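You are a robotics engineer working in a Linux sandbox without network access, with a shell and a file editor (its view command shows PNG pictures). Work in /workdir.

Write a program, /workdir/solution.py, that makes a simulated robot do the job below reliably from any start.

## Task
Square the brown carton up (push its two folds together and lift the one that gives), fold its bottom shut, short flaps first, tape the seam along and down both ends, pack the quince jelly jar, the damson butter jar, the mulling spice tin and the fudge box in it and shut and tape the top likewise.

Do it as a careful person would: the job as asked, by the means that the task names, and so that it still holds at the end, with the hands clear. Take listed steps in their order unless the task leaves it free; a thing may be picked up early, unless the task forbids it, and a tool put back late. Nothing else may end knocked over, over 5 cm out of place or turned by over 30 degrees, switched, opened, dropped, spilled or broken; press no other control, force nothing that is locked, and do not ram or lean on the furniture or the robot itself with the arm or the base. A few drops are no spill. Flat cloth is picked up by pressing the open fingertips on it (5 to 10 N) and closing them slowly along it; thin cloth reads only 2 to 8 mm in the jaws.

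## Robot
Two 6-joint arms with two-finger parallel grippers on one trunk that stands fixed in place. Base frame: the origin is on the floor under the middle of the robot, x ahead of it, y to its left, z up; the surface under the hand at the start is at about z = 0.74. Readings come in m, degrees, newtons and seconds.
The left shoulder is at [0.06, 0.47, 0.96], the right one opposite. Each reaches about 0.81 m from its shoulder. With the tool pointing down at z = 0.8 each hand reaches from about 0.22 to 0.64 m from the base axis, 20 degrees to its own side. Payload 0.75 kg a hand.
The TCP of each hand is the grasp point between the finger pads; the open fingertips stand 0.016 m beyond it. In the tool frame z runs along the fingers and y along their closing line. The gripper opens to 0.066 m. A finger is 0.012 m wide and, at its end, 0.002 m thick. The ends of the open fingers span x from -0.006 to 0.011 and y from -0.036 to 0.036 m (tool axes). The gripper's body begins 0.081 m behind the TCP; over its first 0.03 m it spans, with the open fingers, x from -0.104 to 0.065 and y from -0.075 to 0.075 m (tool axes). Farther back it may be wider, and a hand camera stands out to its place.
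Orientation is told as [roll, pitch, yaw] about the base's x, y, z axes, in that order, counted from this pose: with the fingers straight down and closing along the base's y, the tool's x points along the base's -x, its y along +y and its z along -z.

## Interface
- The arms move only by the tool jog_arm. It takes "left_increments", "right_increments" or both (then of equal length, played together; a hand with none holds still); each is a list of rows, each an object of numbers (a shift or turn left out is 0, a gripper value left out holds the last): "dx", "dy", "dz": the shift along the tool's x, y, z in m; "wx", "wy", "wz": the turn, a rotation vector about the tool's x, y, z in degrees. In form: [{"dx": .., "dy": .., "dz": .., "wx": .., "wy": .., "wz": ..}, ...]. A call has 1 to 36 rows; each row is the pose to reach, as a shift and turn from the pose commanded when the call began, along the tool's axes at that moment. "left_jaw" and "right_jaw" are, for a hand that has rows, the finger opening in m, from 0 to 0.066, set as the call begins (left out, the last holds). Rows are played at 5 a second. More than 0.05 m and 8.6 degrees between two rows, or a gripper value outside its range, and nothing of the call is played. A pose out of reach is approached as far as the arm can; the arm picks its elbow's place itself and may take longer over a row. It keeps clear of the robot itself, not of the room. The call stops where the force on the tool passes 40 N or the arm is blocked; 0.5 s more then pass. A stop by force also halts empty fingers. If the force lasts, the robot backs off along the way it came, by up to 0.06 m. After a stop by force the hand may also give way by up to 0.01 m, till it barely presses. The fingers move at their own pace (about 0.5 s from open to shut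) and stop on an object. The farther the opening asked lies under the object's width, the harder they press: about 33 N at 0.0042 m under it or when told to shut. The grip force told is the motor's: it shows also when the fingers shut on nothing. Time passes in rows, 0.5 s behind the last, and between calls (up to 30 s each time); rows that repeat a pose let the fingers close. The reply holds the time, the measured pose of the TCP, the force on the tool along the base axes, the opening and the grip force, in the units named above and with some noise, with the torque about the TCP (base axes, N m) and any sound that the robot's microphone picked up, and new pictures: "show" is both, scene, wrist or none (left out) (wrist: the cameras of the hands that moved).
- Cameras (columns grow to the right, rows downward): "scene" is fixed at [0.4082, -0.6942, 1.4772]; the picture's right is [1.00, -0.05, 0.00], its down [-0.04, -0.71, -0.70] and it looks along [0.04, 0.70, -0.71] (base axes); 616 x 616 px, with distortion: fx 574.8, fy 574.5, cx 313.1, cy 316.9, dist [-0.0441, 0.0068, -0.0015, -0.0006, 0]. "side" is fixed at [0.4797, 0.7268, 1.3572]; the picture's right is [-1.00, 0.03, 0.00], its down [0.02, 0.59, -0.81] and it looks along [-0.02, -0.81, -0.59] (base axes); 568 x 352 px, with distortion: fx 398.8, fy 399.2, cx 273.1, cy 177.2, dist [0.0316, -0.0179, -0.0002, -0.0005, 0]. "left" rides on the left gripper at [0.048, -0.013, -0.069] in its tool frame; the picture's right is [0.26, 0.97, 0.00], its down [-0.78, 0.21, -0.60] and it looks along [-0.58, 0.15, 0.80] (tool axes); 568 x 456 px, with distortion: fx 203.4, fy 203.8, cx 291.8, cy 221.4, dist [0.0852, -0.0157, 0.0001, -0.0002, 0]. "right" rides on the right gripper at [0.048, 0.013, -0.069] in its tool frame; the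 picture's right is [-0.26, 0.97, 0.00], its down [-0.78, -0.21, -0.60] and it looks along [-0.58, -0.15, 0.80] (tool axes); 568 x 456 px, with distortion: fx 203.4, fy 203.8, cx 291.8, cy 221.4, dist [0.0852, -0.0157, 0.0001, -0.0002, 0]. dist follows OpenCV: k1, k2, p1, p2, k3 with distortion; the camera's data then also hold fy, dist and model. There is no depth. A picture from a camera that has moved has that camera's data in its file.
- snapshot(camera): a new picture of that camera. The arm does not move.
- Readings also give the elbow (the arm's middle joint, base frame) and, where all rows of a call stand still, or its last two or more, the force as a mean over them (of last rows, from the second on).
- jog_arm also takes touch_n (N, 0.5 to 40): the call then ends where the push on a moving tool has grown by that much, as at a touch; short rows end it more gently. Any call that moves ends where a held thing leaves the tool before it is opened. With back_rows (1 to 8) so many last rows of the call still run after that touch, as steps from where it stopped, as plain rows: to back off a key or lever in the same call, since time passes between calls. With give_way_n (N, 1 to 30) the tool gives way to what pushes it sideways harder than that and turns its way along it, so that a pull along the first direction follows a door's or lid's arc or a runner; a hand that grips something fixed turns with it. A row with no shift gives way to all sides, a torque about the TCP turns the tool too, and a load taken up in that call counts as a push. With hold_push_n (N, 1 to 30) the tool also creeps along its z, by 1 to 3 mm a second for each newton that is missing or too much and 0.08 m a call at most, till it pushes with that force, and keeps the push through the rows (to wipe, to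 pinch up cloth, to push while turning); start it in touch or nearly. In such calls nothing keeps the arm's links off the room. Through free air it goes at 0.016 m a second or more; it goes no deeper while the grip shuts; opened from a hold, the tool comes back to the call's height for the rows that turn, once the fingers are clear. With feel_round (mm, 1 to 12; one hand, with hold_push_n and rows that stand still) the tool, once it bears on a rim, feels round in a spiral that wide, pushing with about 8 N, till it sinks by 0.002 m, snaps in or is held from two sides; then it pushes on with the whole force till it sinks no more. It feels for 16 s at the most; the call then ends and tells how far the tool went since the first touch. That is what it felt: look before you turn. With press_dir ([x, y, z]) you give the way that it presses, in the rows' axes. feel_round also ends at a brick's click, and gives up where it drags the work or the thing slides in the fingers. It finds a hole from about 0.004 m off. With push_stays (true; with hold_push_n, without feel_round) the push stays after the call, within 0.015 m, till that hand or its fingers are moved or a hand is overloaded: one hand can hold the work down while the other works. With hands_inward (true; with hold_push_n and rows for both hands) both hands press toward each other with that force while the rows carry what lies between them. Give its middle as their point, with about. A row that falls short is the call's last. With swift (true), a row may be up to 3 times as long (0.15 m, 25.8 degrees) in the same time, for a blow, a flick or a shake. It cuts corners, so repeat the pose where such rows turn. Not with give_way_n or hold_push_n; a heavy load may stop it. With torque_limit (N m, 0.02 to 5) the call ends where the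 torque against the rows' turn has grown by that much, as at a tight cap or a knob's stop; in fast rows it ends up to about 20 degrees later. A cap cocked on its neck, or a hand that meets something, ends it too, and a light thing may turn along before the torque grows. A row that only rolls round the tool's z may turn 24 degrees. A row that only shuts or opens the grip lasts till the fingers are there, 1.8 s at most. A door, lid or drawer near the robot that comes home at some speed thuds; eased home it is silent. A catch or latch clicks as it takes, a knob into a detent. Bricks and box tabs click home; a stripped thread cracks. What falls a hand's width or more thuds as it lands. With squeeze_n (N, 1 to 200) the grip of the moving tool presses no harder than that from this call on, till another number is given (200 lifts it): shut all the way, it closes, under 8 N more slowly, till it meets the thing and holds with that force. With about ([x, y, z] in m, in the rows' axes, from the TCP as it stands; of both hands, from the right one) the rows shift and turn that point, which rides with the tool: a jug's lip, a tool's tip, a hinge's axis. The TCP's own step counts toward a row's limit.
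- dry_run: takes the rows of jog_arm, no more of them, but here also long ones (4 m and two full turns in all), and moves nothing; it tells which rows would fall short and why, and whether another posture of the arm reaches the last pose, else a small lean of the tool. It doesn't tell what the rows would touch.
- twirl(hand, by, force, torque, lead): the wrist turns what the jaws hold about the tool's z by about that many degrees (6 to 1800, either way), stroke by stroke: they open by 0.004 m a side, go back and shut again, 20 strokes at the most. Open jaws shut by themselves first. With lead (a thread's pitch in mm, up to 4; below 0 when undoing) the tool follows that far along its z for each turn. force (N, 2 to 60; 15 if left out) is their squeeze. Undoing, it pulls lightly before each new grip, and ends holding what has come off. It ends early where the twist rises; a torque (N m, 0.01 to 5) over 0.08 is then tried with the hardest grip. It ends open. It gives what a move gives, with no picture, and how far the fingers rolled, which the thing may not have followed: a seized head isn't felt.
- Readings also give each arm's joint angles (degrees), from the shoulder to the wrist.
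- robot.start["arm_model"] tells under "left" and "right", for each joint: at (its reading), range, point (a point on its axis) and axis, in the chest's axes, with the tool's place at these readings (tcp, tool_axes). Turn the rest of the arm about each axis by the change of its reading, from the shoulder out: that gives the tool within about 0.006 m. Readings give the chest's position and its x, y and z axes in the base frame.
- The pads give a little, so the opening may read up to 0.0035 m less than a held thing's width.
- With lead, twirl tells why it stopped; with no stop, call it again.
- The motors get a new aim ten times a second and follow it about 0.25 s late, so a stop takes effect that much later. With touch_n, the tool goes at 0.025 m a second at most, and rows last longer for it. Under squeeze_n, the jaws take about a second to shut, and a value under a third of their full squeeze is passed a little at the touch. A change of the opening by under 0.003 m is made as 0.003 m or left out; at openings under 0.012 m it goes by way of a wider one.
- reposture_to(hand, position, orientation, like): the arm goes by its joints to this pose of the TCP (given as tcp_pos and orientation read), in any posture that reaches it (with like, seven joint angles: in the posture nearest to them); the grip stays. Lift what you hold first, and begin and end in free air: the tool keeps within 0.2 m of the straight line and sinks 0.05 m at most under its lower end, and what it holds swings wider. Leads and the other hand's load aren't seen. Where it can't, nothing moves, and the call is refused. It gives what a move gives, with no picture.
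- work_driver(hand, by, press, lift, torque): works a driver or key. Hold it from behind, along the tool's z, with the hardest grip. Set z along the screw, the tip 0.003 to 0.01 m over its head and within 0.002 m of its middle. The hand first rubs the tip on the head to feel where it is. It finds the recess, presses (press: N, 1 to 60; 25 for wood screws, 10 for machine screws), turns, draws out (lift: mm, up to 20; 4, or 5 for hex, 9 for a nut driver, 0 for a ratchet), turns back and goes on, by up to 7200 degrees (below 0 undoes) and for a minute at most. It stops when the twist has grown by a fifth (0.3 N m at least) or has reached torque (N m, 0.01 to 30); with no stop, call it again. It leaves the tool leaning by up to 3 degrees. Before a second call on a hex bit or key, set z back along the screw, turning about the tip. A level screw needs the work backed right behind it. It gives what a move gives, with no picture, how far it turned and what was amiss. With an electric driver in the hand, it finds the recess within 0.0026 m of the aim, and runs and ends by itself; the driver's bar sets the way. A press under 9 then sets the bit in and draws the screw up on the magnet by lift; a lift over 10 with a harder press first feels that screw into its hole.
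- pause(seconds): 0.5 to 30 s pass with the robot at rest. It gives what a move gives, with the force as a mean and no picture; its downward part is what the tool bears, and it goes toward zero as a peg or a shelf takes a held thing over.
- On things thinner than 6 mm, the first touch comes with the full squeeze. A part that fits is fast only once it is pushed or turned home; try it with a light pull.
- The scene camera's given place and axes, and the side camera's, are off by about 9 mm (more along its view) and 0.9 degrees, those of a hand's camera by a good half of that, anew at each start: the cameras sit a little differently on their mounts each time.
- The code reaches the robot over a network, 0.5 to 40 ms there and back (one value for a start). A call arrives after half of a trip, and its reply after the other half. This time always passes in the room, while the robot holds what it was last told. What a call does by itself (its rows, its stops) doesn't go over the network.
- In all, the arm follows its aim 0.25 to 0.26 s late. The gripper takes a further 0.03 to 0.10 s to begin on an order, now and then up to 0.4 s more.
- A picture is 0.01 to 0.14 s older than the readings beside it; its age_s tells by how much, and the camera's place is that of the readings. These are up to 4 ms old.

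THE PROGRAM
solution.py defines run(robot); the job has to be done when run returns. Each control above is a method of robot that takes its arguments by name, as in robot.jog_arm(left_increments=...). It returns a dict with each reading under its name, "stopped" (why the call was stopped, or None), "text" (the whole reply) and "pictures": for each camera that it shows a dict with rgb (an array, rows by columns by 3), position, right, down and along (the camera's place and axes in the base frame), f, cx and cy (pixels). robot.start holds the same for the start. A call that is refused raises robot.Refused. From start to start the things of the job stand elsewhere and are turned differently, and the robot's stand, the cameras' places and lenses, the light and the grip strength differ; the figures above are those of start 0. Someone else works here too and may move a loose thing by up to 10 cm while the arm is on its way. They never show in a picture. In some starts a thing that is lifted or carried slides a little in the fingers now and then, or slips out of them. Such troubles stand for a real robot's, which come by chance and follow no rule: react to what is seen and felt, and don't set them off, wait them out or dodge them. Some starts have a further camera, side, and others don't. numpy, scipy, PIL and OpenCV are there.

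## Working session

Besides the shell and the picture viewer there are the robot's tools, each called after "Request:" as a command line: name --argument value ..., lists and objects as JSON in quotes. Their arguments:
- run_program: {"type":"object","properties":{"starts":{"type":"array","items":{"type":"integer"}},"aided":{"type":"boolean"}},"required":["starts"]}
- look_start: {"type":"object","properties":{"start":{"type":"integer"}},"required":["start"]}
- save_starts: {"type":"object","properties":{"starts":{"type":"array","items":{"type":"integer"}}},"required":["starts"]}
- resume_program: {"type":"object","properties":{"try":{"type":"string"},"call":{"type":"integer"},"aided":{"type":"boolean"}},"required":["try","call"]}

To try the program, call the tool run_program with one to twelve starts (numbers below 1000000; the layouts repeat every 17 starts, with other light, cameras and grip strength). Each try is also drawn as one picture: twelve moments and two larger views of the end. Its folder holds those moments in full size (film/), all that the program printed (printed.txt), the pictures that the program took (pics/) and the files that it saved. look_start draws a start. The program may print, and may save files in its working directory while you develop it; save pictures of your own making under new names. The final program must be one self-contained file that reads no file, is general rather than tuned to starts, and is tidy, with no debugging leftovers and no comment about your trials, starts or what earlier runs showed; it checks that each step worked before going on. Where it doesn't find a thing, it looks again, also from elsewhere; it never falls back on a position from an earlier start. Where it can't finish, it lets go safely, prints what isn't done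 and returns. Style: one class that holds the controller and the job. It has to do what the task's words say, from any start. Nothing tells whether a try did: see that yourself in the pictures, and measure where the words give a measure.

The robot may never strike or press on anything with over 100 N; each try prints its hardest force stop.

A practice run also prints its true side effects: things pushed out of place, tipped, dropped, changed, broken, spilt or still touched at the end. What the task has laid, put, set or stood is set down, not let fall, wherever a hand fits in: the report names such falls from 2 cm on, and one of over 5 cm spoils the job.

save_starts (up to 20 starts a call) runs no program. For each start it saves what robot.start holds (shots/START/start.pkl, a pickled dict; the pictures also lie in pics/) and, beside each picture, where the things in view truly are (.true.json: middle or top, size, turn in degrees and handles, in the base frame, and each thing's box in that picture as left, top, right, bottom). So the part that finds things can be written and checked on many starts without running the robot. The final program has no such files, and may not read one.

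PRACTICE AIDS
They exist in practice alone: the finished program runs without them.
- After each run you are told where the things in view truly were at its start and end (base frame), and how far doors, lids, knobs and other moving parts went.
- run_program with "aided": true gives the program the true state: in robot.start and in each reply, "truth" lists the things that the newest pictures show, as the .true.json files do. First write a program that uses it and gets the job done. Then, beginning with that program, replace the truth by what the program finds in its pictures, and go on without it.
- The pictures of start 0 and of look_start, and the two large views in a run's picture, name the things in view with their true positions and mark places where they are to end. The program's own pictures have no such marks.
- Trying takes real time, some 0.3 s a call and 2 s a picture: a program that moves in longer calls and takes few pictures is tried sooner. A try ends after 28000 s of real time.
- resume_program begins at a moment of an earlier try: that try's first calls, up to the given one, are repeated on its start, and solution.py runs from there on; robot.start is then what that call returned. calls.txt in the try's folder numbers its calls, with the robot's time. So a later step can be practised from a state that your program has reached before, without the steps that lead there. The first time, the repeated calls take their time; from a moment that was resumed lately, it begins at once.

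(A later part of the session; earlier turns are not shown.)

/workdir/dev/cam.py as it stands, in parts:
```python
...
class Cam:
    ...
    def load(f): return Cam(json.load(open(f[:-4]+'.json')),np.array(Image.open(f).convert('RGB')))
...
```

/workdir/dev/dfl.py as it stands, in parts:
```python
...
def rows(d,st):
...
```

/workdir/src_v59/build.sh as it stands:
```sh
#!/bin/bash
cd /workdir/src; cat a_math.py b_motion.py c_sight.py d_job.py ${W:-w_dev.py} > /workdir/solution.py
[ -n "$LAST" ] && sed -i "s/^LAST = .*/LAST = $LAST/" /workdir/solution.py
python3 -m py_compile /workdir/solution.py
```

```bash
cd /workdir/dev; cat > tb.py <<'E'
import sys,glob,numpy as np
from dfl import rows
for st in sys.argv[2].split(','):
  for d in sorted(glob.glob('/workdir/runs/'+sys.argv[1])):
    o=[]; last=None
    for x in rows(d,st):
        r=x['roller']*1e3
        if r[0]<-128 or (r[0]<-110 and r[2]<-7): break
        if last is not None and abs(r[0]-last)<7: continue
        last=r[0]; o.append(f"{r[0]:4.0f}:{r[1]:3.0f}({x['r'][1]:2.0f})")
    if o: print(d[-3:],st.rjust(2),' '.join(o), 'grip',' '.join(f'{v*1e3:.0f}' for v in x['grip']))
E
python3 tb.py '06[01]*' 5,16; python3 - <<'E'
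import pickle,glob
for d in sorted(glob.glob('/workdir/runs/06[01]*')):
    L=pickle.load(open(d+'/log.pkl','rb')); f=[l['L']['right_grasp_force'] for l in L if .02<l['L'].get('right_grip_width',0)<.025]
    print(d[-3:],max(f),end='; ')
E
```

```text
102  5  141: -8( 1)  132: -8(-0)   55: -1( 0)  -13: -2( 1)  -88: -3( 1) -100: -4( 2) -108: -1( 2) -126: -6( 2) grip 2 -3 -2
103  5  146: -0( 0)  130: -3( 0)   61: -2( 3)   -9: -2( 5)  -92: -1( 6) -102: -0( 6) -124: -6( 6) grip -2 -3 -3
104  5  140:  3(-2)  132: -1(-2)   59: 11(-2)   -6: -4(-2)  -86:-11( 0)  -99:-11( 0) -126:-17( 0) grip 1 -1 5
105  5  142:  5( 1)  134:  2( 0)   72: -3( 4)  -13:  4( 9)  -92:  4( 9) -107:  1( 9) -126: -4( 9) grip -0 -4 -3
106  5  144:  3(-1)  132:  2(-2)   60: -2( 2)   -6: -3( 3)  -87: -2( 4) -102: -3( 4) -118: -8( 4) grip -6 3 1
107  5  145:  3( 2)  134: -1( 2)   57: -5( 5)  -15: -1( 9)  -98: -0(10) -119: -5(10) grip 0 6 -6
109  5  143:  0( 0)  132: -6( 1)   62:  4( 0)  -11: -8( 4)  -90: -8( 4) -102: -7( 4) -115: -7( 4) -125:-14( 4) grip -1 -3 0
111  5  143:  5(-1)  130: -1(-1)   61:  8(-1)   -7:  5(-2)  -85:  9(-1)  -96:  7(-1) -120:  3(-1) grip 0 -3 7
113  5  140:  3( 1)  132: -4( 1)   60: -2( 2)  -11: -2( 4)  -90: -3( 4) -105: -2( 4) -118: -7( 5) grip -1 -6 -2
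115  5  147: -3( 1)  132: -6( 1)   56: -2( 3)   -9: -6( 4)  -87: -4( 5) -100: -2( 5) -123: -9( 5) grip 1 -5 -3
117  5  143:  3(-1)  132: -1(-2)   60: 10(-2)  -11:  2(-2)  -89:  6(-1)  -98:  5(-1) -106:  4(-1) -125: -2(-1) grip 0 -2 1
118  5  147: -2( 0)  131: -3(-0)   59:  1( 0)  -11: -2( 0)  -89: -8( 3) -100: -8( 3) -114: -9( 3) -126:-15( 3) grip -1 -1 -4
t10  5  145:  1( 1)  133:  1( 1)   55: -3( 4)  -13:  1( 8)  -93:  0( 9) -104: -0( 8) -125: -8( 9) grip 6 1 -6
t12  5  142: -5( 2)  131: -8( 1)   72: -2( 2)  -17: -3( 5)  -96: -8( 5) -119:-10( 5) grip 5 -5 -1
t14  5  143: -2(-0)  129: -4(-1)   60:  6(-1)   -8: -1(-1)  -87:  5(-1) -100:  4(-1) -107:  5(-1) -126: -1(-1) grip 1 -3 -4
rt3  5  143: -5( 1)  131: -8( 0)   61: -2( 2)  -11: -9( 3)  -88:-10( 2) -100:-11( 3) -108:-11( 2) -123:-17( 3) grip 3 -5 -1
rt6  5  145:  1( 0)  130:  1(-0)   62:  1( 1)   -7: -5( 3)  -87: -5( 4)  -99: -4( 4) -107: -5( 4) -123:-10( 4) grip -1 -3 -2
rt8  5  144: -2( 1)  132: -3( 0)   80: -9( 4)  -15:-10( 6)  -97:-10( 6) grip 2 -1 -5
102 16  142:  4( 1)  129:  2( 1)   60: 10( 1)   -9:  2( 2)  -94: -5( 5) -101: -4( 5) -126:-12( 5) grip 0 -3 -3
103 16  141: -6( 2)  130: -6( 2)   65:  2( 2)  -10:  2( 5)  -90: -1( 6) -101:  0( 6) -124: -4( 6) grip 4 -1 0
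104 16  143:  2(-1)  129:  1(-1)   57:  8(-1)  -13:  1(-1)  -87: -5( 2)  -99: -5( 2) -106: -5( 2) grip 2 -0 3
105 16  137: -5( 2)   68:  1( 2)  -18: -3( 6)  -97: -2( 6) -107: -2( 5) grip 3 -3 1
106 16  142: -1(-0)  129:  1(-1)   61: 15(-1)  -11: 11(-1)  -87:  8(-0)  -98:  4( 1) -126: -6( 2) grip -2 4 4
107 16  141: -1( 1)  130: -0( 1)   56: -0( 3)  -13: -1( 6)  -89: -1( 7)  -98: -4( 7) -126: -6( 6) grip 1 6 -6
109 16  144: -5( 2)  129: -7( 1)   59:  5( 1)  -12: -2( 1)  -88: -6( 3)  -97: -5( 3) -128:-13( 3) grip 4 -3 3
111 16  146:  6(-5)  126:  5(-5)   63: 11(-5)   -9:  6(-5)  -88:  6(-5)  -97:  5(-5) -121:  2(-5) grip -6 -1 10
113 16  141:  2( 1)  130:  1( 1)   56:  4( 1)  -12:  1( 4)  -89: -4( 6)  -97: -2( 6) -125: -7( 6) grip -1 -4 -1
115 16  148:  5( 2)  130:  2( 2)   61:  5( 4)  -13: -5( 8)  -89: -6( 9)  -98: -7( 8) -125:-11( 8) grip 2 -2 -4
117 16  143: -4( 1)  131: -5( 1)   58: -1( 3)  -12: -1( 5)  -88: -1( 6) -100: -2( 6) -124: -7( 6) grip 0 -1 -1
118 16  142: -6( 1)  130: -4( 1)   59:  7( 1)   -7: -2( 0)  -83: -6( 3)  -95: -5( 2) -122: -9( 3) grip 3 0 1
102 33.6; 103 33.2; 104 24.6; 105 23.5; 106 28.6; 107 29.7; 109 33.5; 111 33.4; 113 33.6; 115 29.4; 117 27.5; 118 30.3; t10 21.5; t12 25.7; t14 30.6; rt3 32.7; rt6 33.7; rt8 20.7; 
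```

```bash
cd /workdir/src; ls -la; wc -l *.py; cat build.sh; cat a_math.py
```

```text
total 160
drwxr-xr-x  2 agent agent  4096 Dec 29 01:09 .
drwxr-xr-x 10 agent agent  4096 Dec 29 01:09 ..
-rw-r--r--  1 agent agent 13635 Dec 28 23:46 a_eyes.py
-rw-r--r--  1 agent agent  6913 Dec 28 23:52 a_math.py
-rw-r--r--  1 agent agent  9504 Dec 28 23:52 b_motion.py
-rw-r--r--  1 agent agent   241 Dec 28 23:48 build.sh
-rw-r--r--  1 agent agent 17983 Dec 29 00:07 c_sight.py
-rw-r--r--  1 agent agent 37639 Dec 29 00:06 d_job.py
-rw-r--r--  1 agent agent   262 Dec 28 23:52 ed.py
-rw-r--r--  1 agent agent  7375 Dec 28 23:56 fake2.py
-rw-r--r--  1 agent agent   384 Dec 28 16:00 guns.json
-rw-r--r--  1 agent agent   829 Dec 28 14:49 t1.py
-rw-r--r--  1 agent agent   899 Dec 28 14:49 t2.py
-rw-r--r--  1 agent agent 10503 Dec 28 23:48 w_dev.py
-rw-r--r--  1 agent agent  1516 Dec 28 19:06 x_flip.py
-rw-r--r--  1 agent agent  2192 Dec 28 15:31 x_pop.py
-rw-r--r--  1 agent agent   856 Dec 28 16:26 x_sh.py
-rw-r--r--  1 agent agent  3058 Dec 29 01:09 x_tape.py
   238 a_eyes.py
   161 a_math.py
   178 b_motion.py
   297 c_sight.py
   654 d_job.py
     4 ed.py
   121 fake2.py
    14 t1.py
    11 t2.py
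   201 w_dev.py
    26 x_flip.py
    36 x_pop.py
    19 x_sh.py
    58 x_tape.py
  2018 total
#!/bin/bash
cd /workdir/src; cat a_math.py a_eyes.py b_motion.py c_sight.py d_job.py ${W:-w_dev.py} > /workdir/solution.py
[ -n "$LAST" ] && sed -i "s/^LAST = .*/LAST = $LAST/" /workdir/solution.py
python3 -m py_compile /workdir/solution.py
"""Erects a flat carton, tapes its bottom, packs four goods in it and tapes its top.

A pose is a pair (point between the fingertips, tool axes). The standing carton's own
coordinates are a along the seam, b to the left of it and h up from the rim.
"""
from itertools import product

import cv2
import numpy as np
from scipy.ndimage import gaussian_filter1d, maximum_filter1d
from scipy.optimize import minimize
from scipy.spatial.distance import pdist
from scipy.spatial.transform import Rotation

HANDS = ('left', 'right')
TABLE = 0.74

# Arms
SHOULDER = {'left': np.array([0.06, 0.47, 0.96]), 'right': np.array([0.06, -0.47, 0.96])}
JOINT_SIGN = {'left': np.array([-1, 1, 1, -1, 1, -1]), 'right': np.ones(6)}
JOINT_RANGE = np.array([[-175, 175], [-104, 70], [2, 178], [-175, 175], [-105, 126], [-175, 175]])
JOINT_SLACK = np.array([0, 0, 0, 5, 3, 9])
UPPER_ARM, ELBOW_OFFSET, FOREARM, WRIST_TO_TIP, TCP_TO_TIP = 0.3, 0.05955, 0.3, 0.2157, 0.016
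TOOL_DOWN = np.diag([-1.0, 1.0, -1.0])
OPEN = 0.066

# Carton, between the middles of its walls
HALF_LONG, HALF_WIDE, WALL, FLAP = 0.1118, 0.0767, 0.101, 0.076
RIM_UPSIDE_DOWN, RIM_UPRIGHT, FLOOR = TABLE + 0.176, TABLE + 0.105, TABLE + 0.008
FAR, LEFT, NEAR, RIGHT = range(4)

# Goods: width in the jaws and height
GOODS = {'fudge box': (0.052, 0.036), 'spice tin': (0.052, 0.05),
         'quince jar': (0.054, 0.072), 'damson jar': (0.054, 0.072)}
GRIP_DEPTH = {'fudge box': 0.014, 'spice tin': 0.014, 'quince jar': 0.018, 'damson jar': 0.018}
BOARD = TABLE + 0.008

# Tape gun: u runs from the handle to the head, v across it, w up as it lies
GUN_MIDDLE_HEIGHT = TABLE + 0.029
GUN_GRIP = np.array([-0.05, -0.0165, -0.006])
GUN_ROLLER = np.array([0.1415, -0.05, 0.0])
GUN_DROOP = 48
GUN_SEAT = np.array([0.006, 0.001, 0.0035, 0, 0, 0])
GUN_WEIGHT_CENTRE = np.array([0.06, -0.02, 0.04])

# What the eyes estimate: the carton, and for each camera its mount's error, its wobble and its arm's joint errors
CAMERAS = ('scene', 'side', 'left', 'right')
X, Y, TURN, SHEAR, LIFT, TIP_A, TIP_B, FLAPS = *range(7), slice(7, 11)
MOUNT, WOBBLE, JOINTS = ({name: slice(first + 18 * k, first + 18 * k + 6) for k, name in enumerate(CAMERAS)} for first in (11, 17, 23))
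STATE_SIZE = 11 + 18 * len(CAMERAS)


def vec(*values):
    return np.array(values, float)


def cos(angle):
    return np.cos(np.radians(angle))


def sin(angle):
    return np.sin(np.radians(angle))


def rot_x(angle):
    return np.array([[1, 0, 0], [0, cos(angle), -sin(angle)], [0, sin(angle), cos(angle)]])


def rot_y(angle):
    return np.array([[cos(angle), 0, sin(angle)], [0, 1, 0], [-sin(angle), 0, cos(angle)]])


def rot_z(angle):
    return np.array([[cos(angle), -sin(angle), 0], [sin(angle), cos(angle), 0], [0, 0, 1]])


def from_rotvec(turn):
    return Rotation.from_rotvec(turn, degrees=True).as_matrix()


def to_rotvec(axes):
    return Rotation.from_matrix(axes).as_rotvec(degrees=True)


def aim(azimuth, tilt, spin=0):
    """Tool axes with the fingers tilted from straight down toward an azimuth, spun about themselves."""
    return rot_z(azimuth) @ rot_y(180 - tilt) @ rot_z(spin)


def lean(azimuth, tilt, axes):
    """The tool axes with the fingertips swung toward an azimuth."""
    return rot_z(azimuth) @ rot_y(-tilt) @ rot_z(-azimuth) @ axes


def raised(pose, height):
    return pose[0] + vec(0, 0, height), pose[1]


def sweep(first, last, step=10):
    return np.linspace(first, last, int(np.ceil(abs(last - first) / step)) + 1)


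def arm_chain(hand, joints):
    """The elbow, the wrist, the fingertip pose and the six joint axes."""
    q = joints * JOINT_SIGN[hand]
    waist = rot_z(q[0])
    elbow = SHOULDER[hand] + waist @ rot_y(q[1]) @ vec(ELBOW_OFFSET, 0, UPPER_ARM)
    forearm = waist @ rot_y(q[1] + q[2])
    wrist = elbow + FOREARM * forearm[:, 2]
    rolled = forearm @ rot_z(q[3])
    tool = rolled @ rot_y(q[4]) @ rot_z(q[5])
    axes = np.array([vec(0, 0, 1), waist[:, 1], waist[:, 1], forearm[:, 2], rolled[:, 1], tool[:, 2]])
    return elbow, wrist, (wrist + WRIST_TO_TIP * tool[:, 2], tool), axes * JOINT_SIGN[hand][:, None]


def forward(hand, joints):
    return arm_chain(hand, joints)[2]


def corrected(hand, joints, errors, pose):
    """A pose that rides with the tool, after the joints have turned on by the errors."""
    before, after = forward(hand, joints), forward(hand, joints + errors)
    turn = after[1] @ before[1].T
    return after[0] + turn @ (pose[0] - before[0]), turn @ pose[1]


def inverse(hand, pose, near=None):
    """Joint angles for a pose, nearest to `near` or else with the wrist bent down; None out of reach."""
    wrist = pose[0] - WRIST_TO_TIP * pose[1][:, 2] - SHOULDER[hand]
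    out, reach = np.hypot(wrist[0], wrist[1]), np.linalg.norm(wrist)
    upper, offset = np.hypot(ELBOW_OFFSET, UPPER_ARM), np.arctan2(ELBOW_OFFSET, UPPER_ARM)
    if not 0.05 < reach < upper + FOREARM:
        return None
    lift = np.arccos((upper ** 2 + reach ** 2 - FOREARM ** 2) / (2 * upper * reach))
    bend = np.arccos((upper ** 2 + FOREARM ** 2 - reach ** 2) / (2 * upper * FOREARM))
    arm = np.degrees([np.arctan2(wrist[1], wrist[0]), np.arctan2(out, wrist[2]) - lift - offset,
                      np.pi - bend + offset])
    m = (rot_z(arm[0]) @ rot_y(arm[1] + arm[2])).T @ pose[1]
    options = [np.r_[arm, np.degrees([np.arctan2(s * m[1, 2], s * m[0, 2]), s * np.arccos(np.clip(m[2, 2], -1, 1)),
                                      np.arctan2(s * m[2, 1], -s * m[2, 0])])] * JOINT_SIGN[hand] for s in (1, -1)]
    joints = options[0] if near is None else near + min(((q - near + 180) % 360 - 180 for q in options), key=np.linalg.norm)
    return joints if np.all(np.abs(joints - np.clip(joints, *JOINT_RANGE.T)) <= JOINT_SLACK) else None


def gun_in_hand(seat):
    """The gun's middle and axes in the tool's, when it sits shifted and turned by `seat` from the aimed grip."""
    axes = (rot_y(-GUN_DROOP) @ TOOL_DOWN @ rot_z(180)).T @ from_rotvec(seat[3:])
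    return vec(0, 0, -TCP_TO_TIP) + axes @ (seat[:3] - GUN_GRIP), axes


def friction_lag(hand, joints, sense, with_gun):
    """How far each joint trails its command after turning in the given sense (-1 to 1)."""
    elbow, wrist, (point, tool), axes = arm_chain(hand, joints)
    levers = point + tool @ GUN_WEIGHT_CENTRE - np.array([SHOULDER[hand], SHOULDER[hand], elbow, wrist, wrist, wrist])
    sag = np.sum(axes * np.cross(levers, vec(0, 0, -9.81)), axis=1) * vec(0, 0.15 - 0.1 * sense[1], 0.04, 0.65, 0.35, 1.0)
    elbow, wrist = elbow - SHOULDER[hand], wrist - SHOULDER[hand]
    outward = vec(wrist[0], wrist[1], 0) / np.hypot(wrist[0], wrist[1])
    load = 9.81 * (0.775 * elbow + 1.275 * wrist + 0.063 * tool[:, 2]) @ outward
    rising = vec(-0.12, -0.55 + 0.12 * load, 0, -0.2, -0.22, -0.2)
    falling = vec(0.12, 0.4 + 0.25 * load, 0.8, 0.2, 0.22, 0.2)
    return (rising + falling) / 2 + (rising - falling) / 2 * sense + with_gun * sag
```

```bash
cd /workdir/src; cat b_motion.py; cat c_sight.py
```

```text
class CartonPacker:
    """The controller of both arms, the eyes and the job."""

    def __init__(self, robot):
        self.robot = robot
        self.reading = robot.start
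        self.init_sight()
        self.joints = {hand: self.read_joints(hand) for hand in HANDS}
        self.goal = {hand: self.pose(hand) for hand in HANDS}
        self.sent = dict(self.goal)
        self.sense = {hand: np.zeros(6) for hand in HANDS}
        self.held = {hand: None for hand in HANDS}
        self.gun_lifted = False
        self.sounds = []

    # ---------------------------------------------------------------- moving

    def call(self, control, **arguments):
        reply = getattr(self.robot, control)(**arguments)
        self.reading = {**self.reading, 'stopped': None, **reply}
        for line in reply.get('text', '').splitlines():
            if line.startswith('heard:'):
                self.sounds += [sound.strip() for sound in line[6:].split(',')]
        return reply

    def read_pose(self, hand):
        axes = Rotation.from_euler('xyz', self.reading[hand + '_orientation'], degrees=True).as_matrix() @ TOOL_DOWN
        return np.array(self.reading[hand + '_tcp_pos']) + TCP_TO_TIP * axes[:, 2], axes

    def read_joints(self, hand):
        return np.delete(np.array(self.reading[hand + '_joint angles'], float), 2)

    def true_joints(self, hand):
        return self.read_joints(hand) + self.state[JOINTS[hand]]

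    def pose(self, hand):
        """The pose as read, put right by what the cameras have told of the joints' errors."""
        return corrected(hand, self.read_joints(hand), self.state[JOINTS[hand]], self.read_pose(hand))

    def lag(self, hand):
        """How far the fingertips are held off their goal."""
        return self.pose(hand)[0] - self.goal[hand][0]

    def width(self, hand):
        return self.reading[hand + '_grip_width']

    def reach(self, hand, pose, near):
        joints = inverse(hand, pose, near)
        if joints is None:
            raise RuntimeError(f'a place is out of the {hand} arm\'s reach')
        return joints

    def straight_path(self, hand, poses, step):
        path, (point, axes) = [], self.goal[hand]
        for end_point, end_axes in poses:
            turn = to_rotvec(axes.T @ end_axes)
            count = max(1, int(np.ceil(max(np.linalg.norm(end_point - point) / step, np.linalg.norm(turn) / 6.2))))
            path += [(point + (end_point - point) * part, axes @ from_rotvec(turn * part))
                     for part in np.arange(1, count + 1) / count]
            point, axes = end_point, end_axes
        return path

    def swinging_path(self, hand, poses, step):
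        """Straight lines for the fingertips on which the tool turns evenly by the joints, for long ways."""
        path, point, joints, parts = [], self.goal[hand][0], self.joints[hand], np.linspace(0, 1, 31)
        for pose in poses:
            change, shift = self.reach(hand, pose, None) - joints, pose[0] - point
            samples = [forward(hand, joints + change * part)[1] for part in parts]
            rows = np.cumsum([0] + [max(np.linalg.norm(shift) / 30 / step, np.abs(change).max() / 30 / 12,
                                        np.linalg.norm(to_rotvec(a.T @ b)) / 6.5) for a, b in zip(samples, samples[1:])])
            count = max(1, int(np.ceil(rows[-1])))
            path += [(point + shift * part, forward(hand, joints + change * part)[1])
                     for part in np.interp(np.arange(1, count + 1) / count * rows[-1], rows, parts)]
            point, joints = pose[0], joints + change
        return path

    def commands(self, hand, path):
        """For each pose of a path: the pose to send, the joint angles and their sense of turning."""
        joints, sense, result = self.joints[hand], self.sense[hand], []
        for pose in path:
            following = self.reach(hand, pose, joints)
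            sense = np.clip(sense + (following - joints) / 0.25, -1, 1)
            joints = following
            errors = self.state[JOINTS[hand]] + friction_lag(hand, joints, sense, self.gun_lifted and hand == 'right')
            result.append((forward(hand, np.clip(joints - errors, *(JOINT_RANGE + vec(0.5, -0.5)).T)), joints, sense))
        return result

    def row(self, hand, pose):
        point, axes = self.sent[hand]
        shift = axes.T @ (pose[0] - point - TCP_TO_TIP * (pose[1][:, 2] - axes[:, 2]))
        return dict(zip(('dx', 'dy', 'dz', 'wx', 'wy', 'wz'), map(float, [*shift, *to_rotvec(axes.T @ pose[1])])))

    def plan(self, targets, step, hold, swing):
        """Paths of equal length for the hands and their commands, in rows that are short enough."""
        draw = self.swinging_path if swing else self.straight_path
        paths = {hand: draw(hand, poses if isinstance(poses, list) else [poses], step) for hand, poses in targets.items()}
        count = max(map(len, paths.values())) + hold
        paths = {hand: path + path[-1:] * (count - len(path)) for hand, path in paths.items()}
        planned = {hand: self.commands(hand, path) for hand, path in paths.items()}
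        longest = max(np.linalg.norm(np.diff([self.sent[hand][0]] + [command[0][0] for command in commands], axis=0), axis=1).max()
                      for hand, commands in planned.items())
        return self.plan(targets, 0.75 * step, hold, swing) if longest > 0.046 and step > 0.008 else (paths, planned, count)

    def move(self, step=0.028, hold=0, swing=False, left=None, right=None, **orders):
        """Takes the hands through a pose or a list of poses."""
        targets = {hand: poses for hand, poses in zip(HANDS, (left, right)) if poses is not None}
        paths, planned, count = self.plan(targets, step, hold, swing)
        done = 0
        while done < count:
            rows = {hand + '_increments': [self.row(hand, command[0]) for command in commands[done:done + 36]]
                    for hand, commands in planned.items()}
            stop = self.call('jog_arm', **rows, **orders).get('stopped')
            if stop:
                self.after_stop(stop, [hand for hand in HANDS if hand not in paths])
                done = min(done + int(stop.split('row ')[1].split()[0]), count - 1)
                return self.move(step, **{hand: path[done:] for hand, path in paths.items()})
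            done = min(done + 36, count)
            for hand, path in paths.items():
                self.sent[hand], self.joints[hand], self.sense[hand] = planned[hand][done - 1]
                self.goal[hand] = path[done - 1]
                if np.abs(self.true_joints(hand) - self.joints[hand]).max() > 45:
                    self.joints[hand] = self.true_joints(hand)

    def after_stop(self, stop, idle):
        """A stop slackens both arms: an idle one presses again. Only letting go of a flap is no trouble."""
        goals = dict(self.goal)
        for hand in HANDS:
            self.sent[hand], self.goal[hand] = self.read_pose(hand), self.pose(hand)
            self.joints[hand] = self.true_joints(hand)
        culprit = 'left' if 'left hand' in stop else 'right'
        for hand in idle:
            if hand != culprit:
                self.move(**{hand: goals[hand]})
        if 'held thing left' not in stop:
            raise RuntimeError(f'the {culprit} arm was blocked')
        if self.held[culprit]:
            name, self.held[culprit], self.gun_lifted = self.held[culprit], None, False
            raise RuntimeError(f'the {name} slipped out of the fingers')

    def repose(self, hand, pose):
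        """Goes to a pose from any posture, which also tells exactly what the arm is commanded."""
        self.joints[hand] = self.reach(hand, pose, None)
        point, axes = self.sent[hand] = self.commands(hand, [pose])[0][0]
        self.goal[hand] = pose
        self.call('reposture_to', hand=hand, position=(point - TCP_TO_TIP * axes[:, 2]).tolist(),
                  orientation=Rotation.from_matrix(axes @ TOOL_DOWN).as_euler('xyz', degrees=True).tolist(),
                  like=np.insert(self.joints[hand], 2, 0).tolist())

    def grip(self, hand, opening, hold=2, **options):
        self.move(hold=hold, **{hand: self.goal[hand], hand + '_jaw': opening}, **options)

    def take(self, hand, name, least, most, **options):
        """Shuts the jaws and checks that something of the right width is in them."""
        self.grip(hand, 0.0, **options)
        if not least < self.width(hand) < most:
            raise RuntimeError(f'the {name} is not in the jaws')
        self.held[hand] = name

    def release(self, hand, opening, **options):
        self.held[hand] = None
        self.grip(hand, opening, **options)

    def feel(self, steps, tries):
        """Steps each hand by its given shift until it no longer follows."""
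        ways = {hand: shift / np.linalg.norm(shift) for hand, shift in steps.items()}
        history = {hand: [] for hand in steps}
        for _ in range(tries):
            for hand, way in list(ways.items()):
                history[hand].append((-self.lag(hand) @ way, -way @ self.reading[hand + '_wrist_force']))
                lag, force = history[hand][-1] - np.min(history[hand][-4:], axis=0)
                if lag > 0.006 or (lag > 0.0025 and force > 9 and history[hand][-1][1] > 14):
                    del ways[hand]
            if not ways:
                return True
            self.move(**{hand: (self.goal[hand][0] + steps[hand], self.goal[hand][1]) for hand in ways})
        return False

    # ---------------------------------------------------------------- seeing

    def init_sight(self):
        self.cameras = [name for name in CAMERAS if name in self.robot.start['pictures']]
        self.state, self.doubt = np.zeros(STATE_SIZE), first_doubt()
        self.rng = np.random.default_rng(0)
        self.centre, self.turn, self.skew, self.rim, self.flaps = None, 0.0, 3.3 - 90, None, np.zeros(4)
        self.flap_doubt, self.agreement = np.ones(4), None
        self.goods, self.gun, self.gun_seat, self.gun_drift = {}, None, GUN_SEAT, 0.0

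    def view_of(self, name, picture):
        view = {**prepare(picture), 'name': name}
        if name in HANDS:
            view.update(joints=self.read_joints(name), tool=self.read_pose(name))
        return view

    def shoot(self, *names):
        return [self.view_of(name, self.call('snapshot', camera=name)['pictures'][name]) for name in names if name in self.cameras]

    def camera(self, view, state=None):
        """Where a view's camera truly is."""
        name, state = view['name'], self.state if state is None else state
        error, (place, axes) = state[MOUNT[name]] + state[WOBBLE[name]], view['camera']
        camera = place + axes @ error[:3], axes @ from_rotvec(error[3:])
        return corrected(name, view['joints'], state[JOINTS[name]], camera) if name in HANDS else camera

    def believe(self, state, doubt):
        """Takes over a new estimate; the hands' goals stay where the hands are."""
        for hand in HANDS:
            change = state[JOINTS[hand]] - self.state[JOINTS[hand]]
            self.goal[hand] = corrected(hand, self.joints[hand], change, self.goal[hand])
            self.joints[hand] = self.joints[hand] + change
        self.state, self.doubt = state, doubt

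    def calibrate_mount(self, views):
        """Finds how a hand's camera sits from the tips of its open fingers, which stay dark in all its views."""
        view, bright = views[0], np.max([view['rgb'].max(axis=2) for view in views], axis=0)
        part, (point, axes) = MOUNT[view['name']], view['tool']
        tips = point + (np.array([[0.0096, 0.0332, -0.001], [0.0096, 0.047, -0.031], [-0.004, 0.0322, -0.001]])
                        * np.array([[[1, 1, 1]], [[1, -1, 1]]])) @ axes.T

        def pixels(error):
            place, axes = view['camera']
            return project(view, (place + axes @ error[:3], axes @ from_rotvec(error[3:])), tips)[0]

        corners, contrasts = zip(*[find_corner(bright, finger) for finger in pixels(np.zeros(6))])
        error, prior = np.zeros(6), self.doubt[part, part]
        for _ in range(3):
            miss = (corners - pixels(error)[:, 0]).ravel()
            gain = np.array([(pixels(error + nudge) - pixels(error))[:, 0].ravel() / 1e-4 for nudge in 1e-4 * np.eye(6)]).T
            weight = prior @ gain.T @ np.linalg.inv(gain @ prior @ gain.T + 0.8 ** 2 * np.eye(4))
            error = weight @ (miss + gain @ error)
        if min(contrasts) > 50 and np.abs(miss).max() < 2.2:
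            self.state[part], self.doubt[part, part] = error, prior - weight @ gain @ prior

    def plates(self, state):
        """The carton's walls and flaps in the base frame."""
        shear, axes = state[SHEAR], rot_z(state[TURN]) @ rot_x(state[TIP_A]) @ rot_y(state[TIP_B])
        if self.rim is None:
            plates = carton_plates(shear, np.zeros(4), np.zeros(4)) + vec(HALF_WIDE * sin(shear), HALF_WIDE * cos(shear), WALL / 2)
            return vec(state[X], state[Y], TABLE + 0.002 + state[LIFT]) + plates[..., [2, 0, 1]] @ axes.T
        plates = carton_plates(shear, state[FLAPS], np.full(4, 90.0 if self.rim == RIM_UPRIGHT else 0.0))
        if self.rim == RIM_UPRIGHT:
            plates[2::3, :, 2] += 0.04  # a false floor, as the goods hide the inside that high
        return vec(state[X], state[Y], self.rim + state[LIFT]) + plates @ axes.T

    def telling_pieces(self, state):
        """Which edge pieces show in pictures: not the floor's, and not those of a shut seam."""
        telling = np.ones((4, 3, len(OUTLINE)), bool)
        telling[:, 2] = self.rim != RIM_UPRIGHT
        telling[state[FLAPS] > 80, 1, 10:17] = False
        return telling.ravel()

    def measure(self, views, state, root, wide):
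        """The carton's visible edge pieces: their shifts per standard deviation, edge odds, noise and views."""
        plates, nudges = self.plates(state), np.sqrt(np.sum(root ** 2, axis=1)) * 0.01 + 1e-9
        middles = edge_pieces(plates)[:, :2].mean(axis=1)
        moved = {k: edge_pieces(self.plates(state + nudges * (np.arange(STATE_SIZE) == k)))[:, :2].mean(axis=1) for k in range(11)}
        found = []
        for view in views:
            camera, name = self.camera(view, state), view['name']
            pixels, depth, seen = pieces_in_view(view, camera, edge_pieces(plates, camera[0]), plates, 50 if wide else 0)
            seen &= self.telling_pieces(state)
            if seen.sum() < 4:
                continue
            here, shifts = project(view, camera, middles[seen])[0], np.zeros((STATE_SIZE, seen.sum(), 2))
            for k, points in moved.items():
                shifts[k] = (project(view, camera, points[seen])[0] - here) / nudges[k]
            for k in [*np.r_[MOUNT[name]], *(np.r_[JOINTS[name]] if name in HANDS else ())]:
                nudged = self.camera(view, state + nudges * (np.arange(STATE_SIZE) == k))
                shifts[k] = (project(view, nudged, middles[seen])[0] - here) / nudges[k]
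            shifts[WOBBLE[name]] = shifts[MOUNT[name]]
            found.append((view, pixels[seen], np.einsum('kmc,kz->mcz', shifts, root), depth[seen]))
        if not found:
            return None
        spread = max(np.median(np.linalg.norm(shifts, axis=(1, 2))) for _, _, shifts, _ in found)
        parts = []
        for view, pixels, shifts, depth in found:
            across, odds = edge_odds(view, pixels, int(np.clip(2.5 * spread, 24, 90)) if wide else 24)
            parts.append((np.einsum('mc,mcz->mz', across, shifts), odds, 1.6 * np.hypot(1.2, 0.0015 * view['focal'][0] / depth),
                          np.full(len(depth), CAMERAS.index(view['name']))))
        return [np.concatenate(column) for column in zip(*parts)]

    def scan_flaps(self, views, state):
        """The angle at which each upper flap's outline fits best."""
        angles, plates, spread, found = np.arange(-75, 121, 3.0), self.plates(state), self.flap_doubt, []
        trials = np.array([self.plates(np.r_[state[:7], np.full(4, angle), state[11:]])[1::3] for angle in angles])
        for side in range(4):
            near = np.abs(angles - self.flaps[side]) < 4 * spread[side] + 3
            scores = -((angles[near] - self.flaps[side]) / spread[side]) ** 2
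            for view in views:
                camera = self.camera(view, state)
                pieces = edge_pieces(trials[near, side], camera[0])
                pixels, _, seen = pieces_in_view(view, camera, pieces, np.delete(plates, 1 + 3 * side, axis=0), 0)
                piece = np.arange(len(seen)) % len(OUTLINE)
                seen &= piece >= 7
                if seen.any():
                    odds = gaussian_filter1d(edge_odds(view, pixels[seen], 14)[1], 2.2, axis=1)[:, 14]
                    taped = (np.repeat(angles[near], len(OUTLINE)) > 80) & (piece >= 10) & (piece < 17)
                    odds = np.where(taped[seen], np.maximum(odds, 1.3), odds)
                    scores += 0.7 * np.bincount(np.flatnonzero(seen) // len(OUTLINE), np.log(odds), len(scores))
            found.append(angles[near][np.argmax(scores)])
        return np.array(found)

    def fit_carton(self, views, state, doubt):
        """Fits the carton's edges in the views: the new state and covariance, and how well each camera agrees."""
        values, ways = np.linalg.eigh(doubt)
        root = (ways * np.sqrt(np.maximum(values, 0)))[:, values > 1e-12]
        z = np.zeros(root.shape[1])
        for stage, width in enumerate((1, 0.35, 0, 0)):
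            if stage == 2 and self.flap_doubt.max() > 4:
                now = state + root @ z
                state = np.r_[state[:7], state[FLAPS] + self.scan_flaps(views, now) - now[FLAPS], state[11:]]
            measured = self.measure(views, state + root @ z, root, width == 1)
            if measured is None:
                return state, doubt, np.zeros(len(CAMERAS))
            gain, odds, noise, cameras = measured
            step = width * best_shift(width * gain, odds, self.rng) if width else 0 * z
            for blur in (2.5, 2.0, 1.6):
                targets, sure = nearest_edges(odds, gain @ step, blur)
                weighted = gain.T * sure / noise ** 2
                information = np.eye(len(z)) + weighted @ gain
                step = np.linalg.solve(information, weighted @ targets - z)
            z = z + step
        agreement = np.log(pick(gaussian_filter1d(odds, 1.6, axis=1), gain @ step))
        return state + root @ z, root @ np.linalg.solve(information, root.T), np.bincount(cameras, agreement, len(CAMERAS))

    def expectation(self, spread, still=False):
        """The state and covariance before a look; spread is that of the carton's place, turn and shear."""
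        state, doubt = self.state.copy(), self.doubt.copy()
        state[:11] = *self.centre, self.turn, self.skew, 0, 0, 0, *self.flaps
        fresh = np.zeros(STATE_SIZE)
        fresh[:11] = spread[0], spread[0], spread[1], spread[2], 0.0012, 0.5, 0.5, *np.minimum(self.flap_doubt, 14)
        for name in CAMERAS:
            state[WOBBLE[name]], fresh[WOBBLE[name]] = 0, np.repeat((0.001, 0.3) if name in HANDS else (0.0006, 0.04), 3)
        kept = (fresh == 0) | (still & (np.arange(STATE_SIZE) < 4))
        return state, doubt * np.outer(kept, kept) + np.diag(fresh ** 2)

    def fit_one_by_one(self, views, state, doubt):
        """Fits the fixed cameras' views first and then each hand's, leaving out those that do not agree."""
        total = np.zeros(len(CAMERAS))
        for group in [[view for view in views if view['name'] not in HANDS]] + [[view] for view in views if view['name'] in HANDS]:
            *fitted, agreement = self.fit_carton(group, state, doubt)
            total += agreement
            if agreement.sum() > 18:
                state, doubt = fitted
        return state, doubt, total

    def expect(self, side, angle, doubt):
        self.flaps[side], self.flap_doubt[side] = angle, doubt

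    def see_carton(self, shift=0.012, turn=5, shear=2.5, views=None, still=False, search=False):
        """Finds the carton near where it is expected, and learns the cameras' and the arms' errors from it."""
        def attempt(fit, widen, centre):
            state, doubt = self.expectation(widen * vec(shift, turn, shear), still and widen == 1)
            return *fit(views, np.r_[centre, state[2:]], doubt), fit

        views, fits, methods = views or self.shoot(*CAMERAS), [], (self.fit_carton, self.fit_one_by_one)
        trials = [(fit, widen, self.centre) for widen in (1, 2.5) for fit in methods]
        trials += [(methods[1], 2.5, self.centre + 0.07 * vec(cos(angle), sin(angle))) for angle in range(30, 360, 60) if search]
        enough = 70 if self.rim or not search else 75 * len(views) if self.arms_known(views) else np.inf
        for trial in trials:
            fits.append(attempt(*trial))
            state, doubt, agreement, fit = max(fits, key=lambda fitted: fitted[2].sum())
            if agreement.sum() > enough and agreement.min() > -8 and (len(fits) > 1 or self.arms_known(views)):
                break
        if np.linalg.norm(state[:2] - self.centre) > 2.5 * shift or enough == np.inf:
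            centred = attempt(fit, 2.5, state[:2])
            if centred[2].sum() > 0.9 * agreement.sum():
                state, doubt, agreement, _ = centred
        self.agreement = agreement
        if agreement.sum() < 35:
            return False
        self.believe(state, doubt)
        self.centre, self.turn, self.skew, self.flaps = state[:2].copy(), state[TURN], state[SHEAR], state[FLAPS].copy()
        return True

    def arms_known(self, views):
        return all(np.trace(self.doubt[JOINTS[view['name']], JOINTS[view['name']]]) < 3 for view in views)

    def look_twice(self, see, name):
        """Where a thing is not seen, the hands that are clear of the work step up and back, and look again."""
        if see():
            return
        clear = {hand: goal for hand, goal in self.goal.items() if goal[0][2] > (self.rim or TABLE) + 0.05}
        if clear:
            self.move(**{hand: (point + vec(-0.02, 0, 0.04), axes) for hand, (point, axes) in clear.items()})
        found = see()
        if clear:
            self.move(**clear)
        if not found:
            raise RuntimeError(f'the {name} is not to be seen')

    def find_carton(self, **spread):
        self.look_twice(lambda: self.see_carton(search=True, **spread), 'carton')

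    def locate(self, views, name, near, reach, yaws, cell):
        """The few places within reach of `near` where a thing's top fits the views best, as (score, place, yaw)."""
        size = int(max(np.linalg.norm(outline, axis=1).max() for _, outline, _ in SHAPES[name]) / cell + 0.008 / cell)
        half, fields = round(reach / cell), []
        for height, _, colour in SHAPES[name]:
            total, weight = 0, 0.05
            for view in views:
                rgb, known = plan_view(view, self.camera(view), vec(*near, height), (half + size) * cell, cell)
                known = known[..., None] * (1 if view['name'] in HANDS else 0.3)
                edges = edge_field(np.log(cv2.GaussianBlur(rgb, (0, 0), 0.8) + 14), 0.04 * cell / 0.001)
                total, weight = total + np.dstack([tints(rgb, view['wood'])[colour], edges]) * known, weight + known
            fields.append(np.float32(total / weight))
        scores = np.array([np.mean([cv2.matchTemplate(field, template(outline @ rot_z(yaw)[:2, :2].T, size, cell), cv2.TM_CCORR)
                                    for field, (_, outline, _) in zip(fields, SHAPES[name])], axis=0) for yaw in yaws])
        places, found = near + cell * np.mgrid[-half:half + 1, -half:half + 1].T, []
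        for _ in range(5):
            best = np.unravel_index(np.argmax(scores), scores.shape)
            found.append((scores[best], places[best[1:]], yaws[best[0]]))
            scores[:, np.linalg.norm(places - places[best[1:]], axis=2) < 0.03] = 0
        return found

    def refine(self, views, name, place, yaw):
        """The best fit close to a place, in the hands' views alone."""
        yaws = yaw + np.arange(-7.5, 8, 1.5) if name in YAWS else [0.0]
        return self.locate([view for view in views if view['name'] in HANDS], name, place, 0.012, yaws, 0.001)[0]

    def match_goods(self, views, names, near, reach):
        """Finds the goods together, as each takes a place of its own."""
        def worth(choice):
            gaps = pdist(np.array([place for _, place, _ in choice]))
            stayed = [name in self.goods and np.linalg.norm(place - self.goods[name][0]) < 0.015
                      for name, (_, place, _) in zip(names, choice)]
            return sum(score for score, _, _ in choice) + 0.25 * sum(stayed) - 9 * np.sum(gaps < 0.045) - 0.15 * np.sum(gaps > 0.17)

        options = [self.locate(views, name, near, reach, YAWS.get(name, [0.0]), 0.002) for name in names]
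        return dict(zip(names, max(product(*options), key=worth)))

    def see_goods(self, views):
        found = self.match_goods(views + self.shoot('left', 'scene', 'side'), list(GOODS), self.flat(0.03, 0.39, 0)[:2], 0.24)
        self.goods = {name: (place, yaw) for name, (score, place, yaw) in found.items() if score > 0.5}
        return len(self.goods) == len(GOODS)

    def see_good(self, name):
        """Finds the thing that the left hand is over."""
        views, middle = self.shoot('left', 'scene', 'side'), np.mean([place for place, _ in self.goods.values()], axis=0)
        found = self.match_goods(views, list(self.goods), middle, 0.18)
        self.goods.update({other: (place, yaw) for other, (score, place, yaw) in found.items() if score > 0.9})
        score, place, yaw = self.refine(views, name, *found[name][1:])
        seen = score > (0.5 if name == 'fudge box' else 0.9)
        if seen:
            self.goods[name] = place, yaw
        return seen

    def see_gun(self, near, reach):
        views = self.shoot('right', 'scene')
        score, place, yaw = self.refine(views, 'tape gun', *self.locate(views, 'tape gun', near, reach, YAWS['tape gun'], 0.003)[0][1:])
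        if score > 0.7:
            self.gun = vec(*place, GUN_MIDDLE_HEIGHT), yaw
        return score > 0.7

    def see_gun_in_hand(self):
        """Finds how the gun sits in the jaws, from its red parts in the hand's own picture."""
        view, spread = self.shoot('right')[0], vec(0.004, 0.001, 0.002, 1, 1.5, 1)
        rgb, camera, (point, axes) = view['rgb'][:230], self.camera(view), self.pose('right')
        red = tints(rgb, view['wood'])['red'] - 0.5 * above(rgb.max(axis=2), 25, 20)

        def cost(z):
            middle, gun = gun_in_hand(GUN_SEAT + z * spread)
            mask = np.zeros(red.shape, np.uint8)
            for part in GUN_RED_PARTS:
                pixels = project(view, camera, point + (middle + part @ gun.T) @ axes.T)[0]
                cv2.fillConvexPoly(mask, cv2.convexHull(np.int32(16 * pixels)), 1, cv2.LINE_8, 4)
            return np.sum(np.log(1 + z ** 2)) - np.sum(red[mask > 0]) / 60

        best = min((minimize(cost, np.zeros(6), method='Nelder-Mead', options={
            'initial_simplex': np.r_[np.zeros((1, 6)), size * np.eye(6)], 'maxfev': 600, 'xatol': 0.02, 'fatol': 0.05})
            for size in (2, -3)), key=lambda result: result.fun)
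        self.gun_seat = GUN_SEAT + best.x * spread
        if best.fun > -25:
            raise RuntimeError('the tape gun is not seen in the jaws')
```

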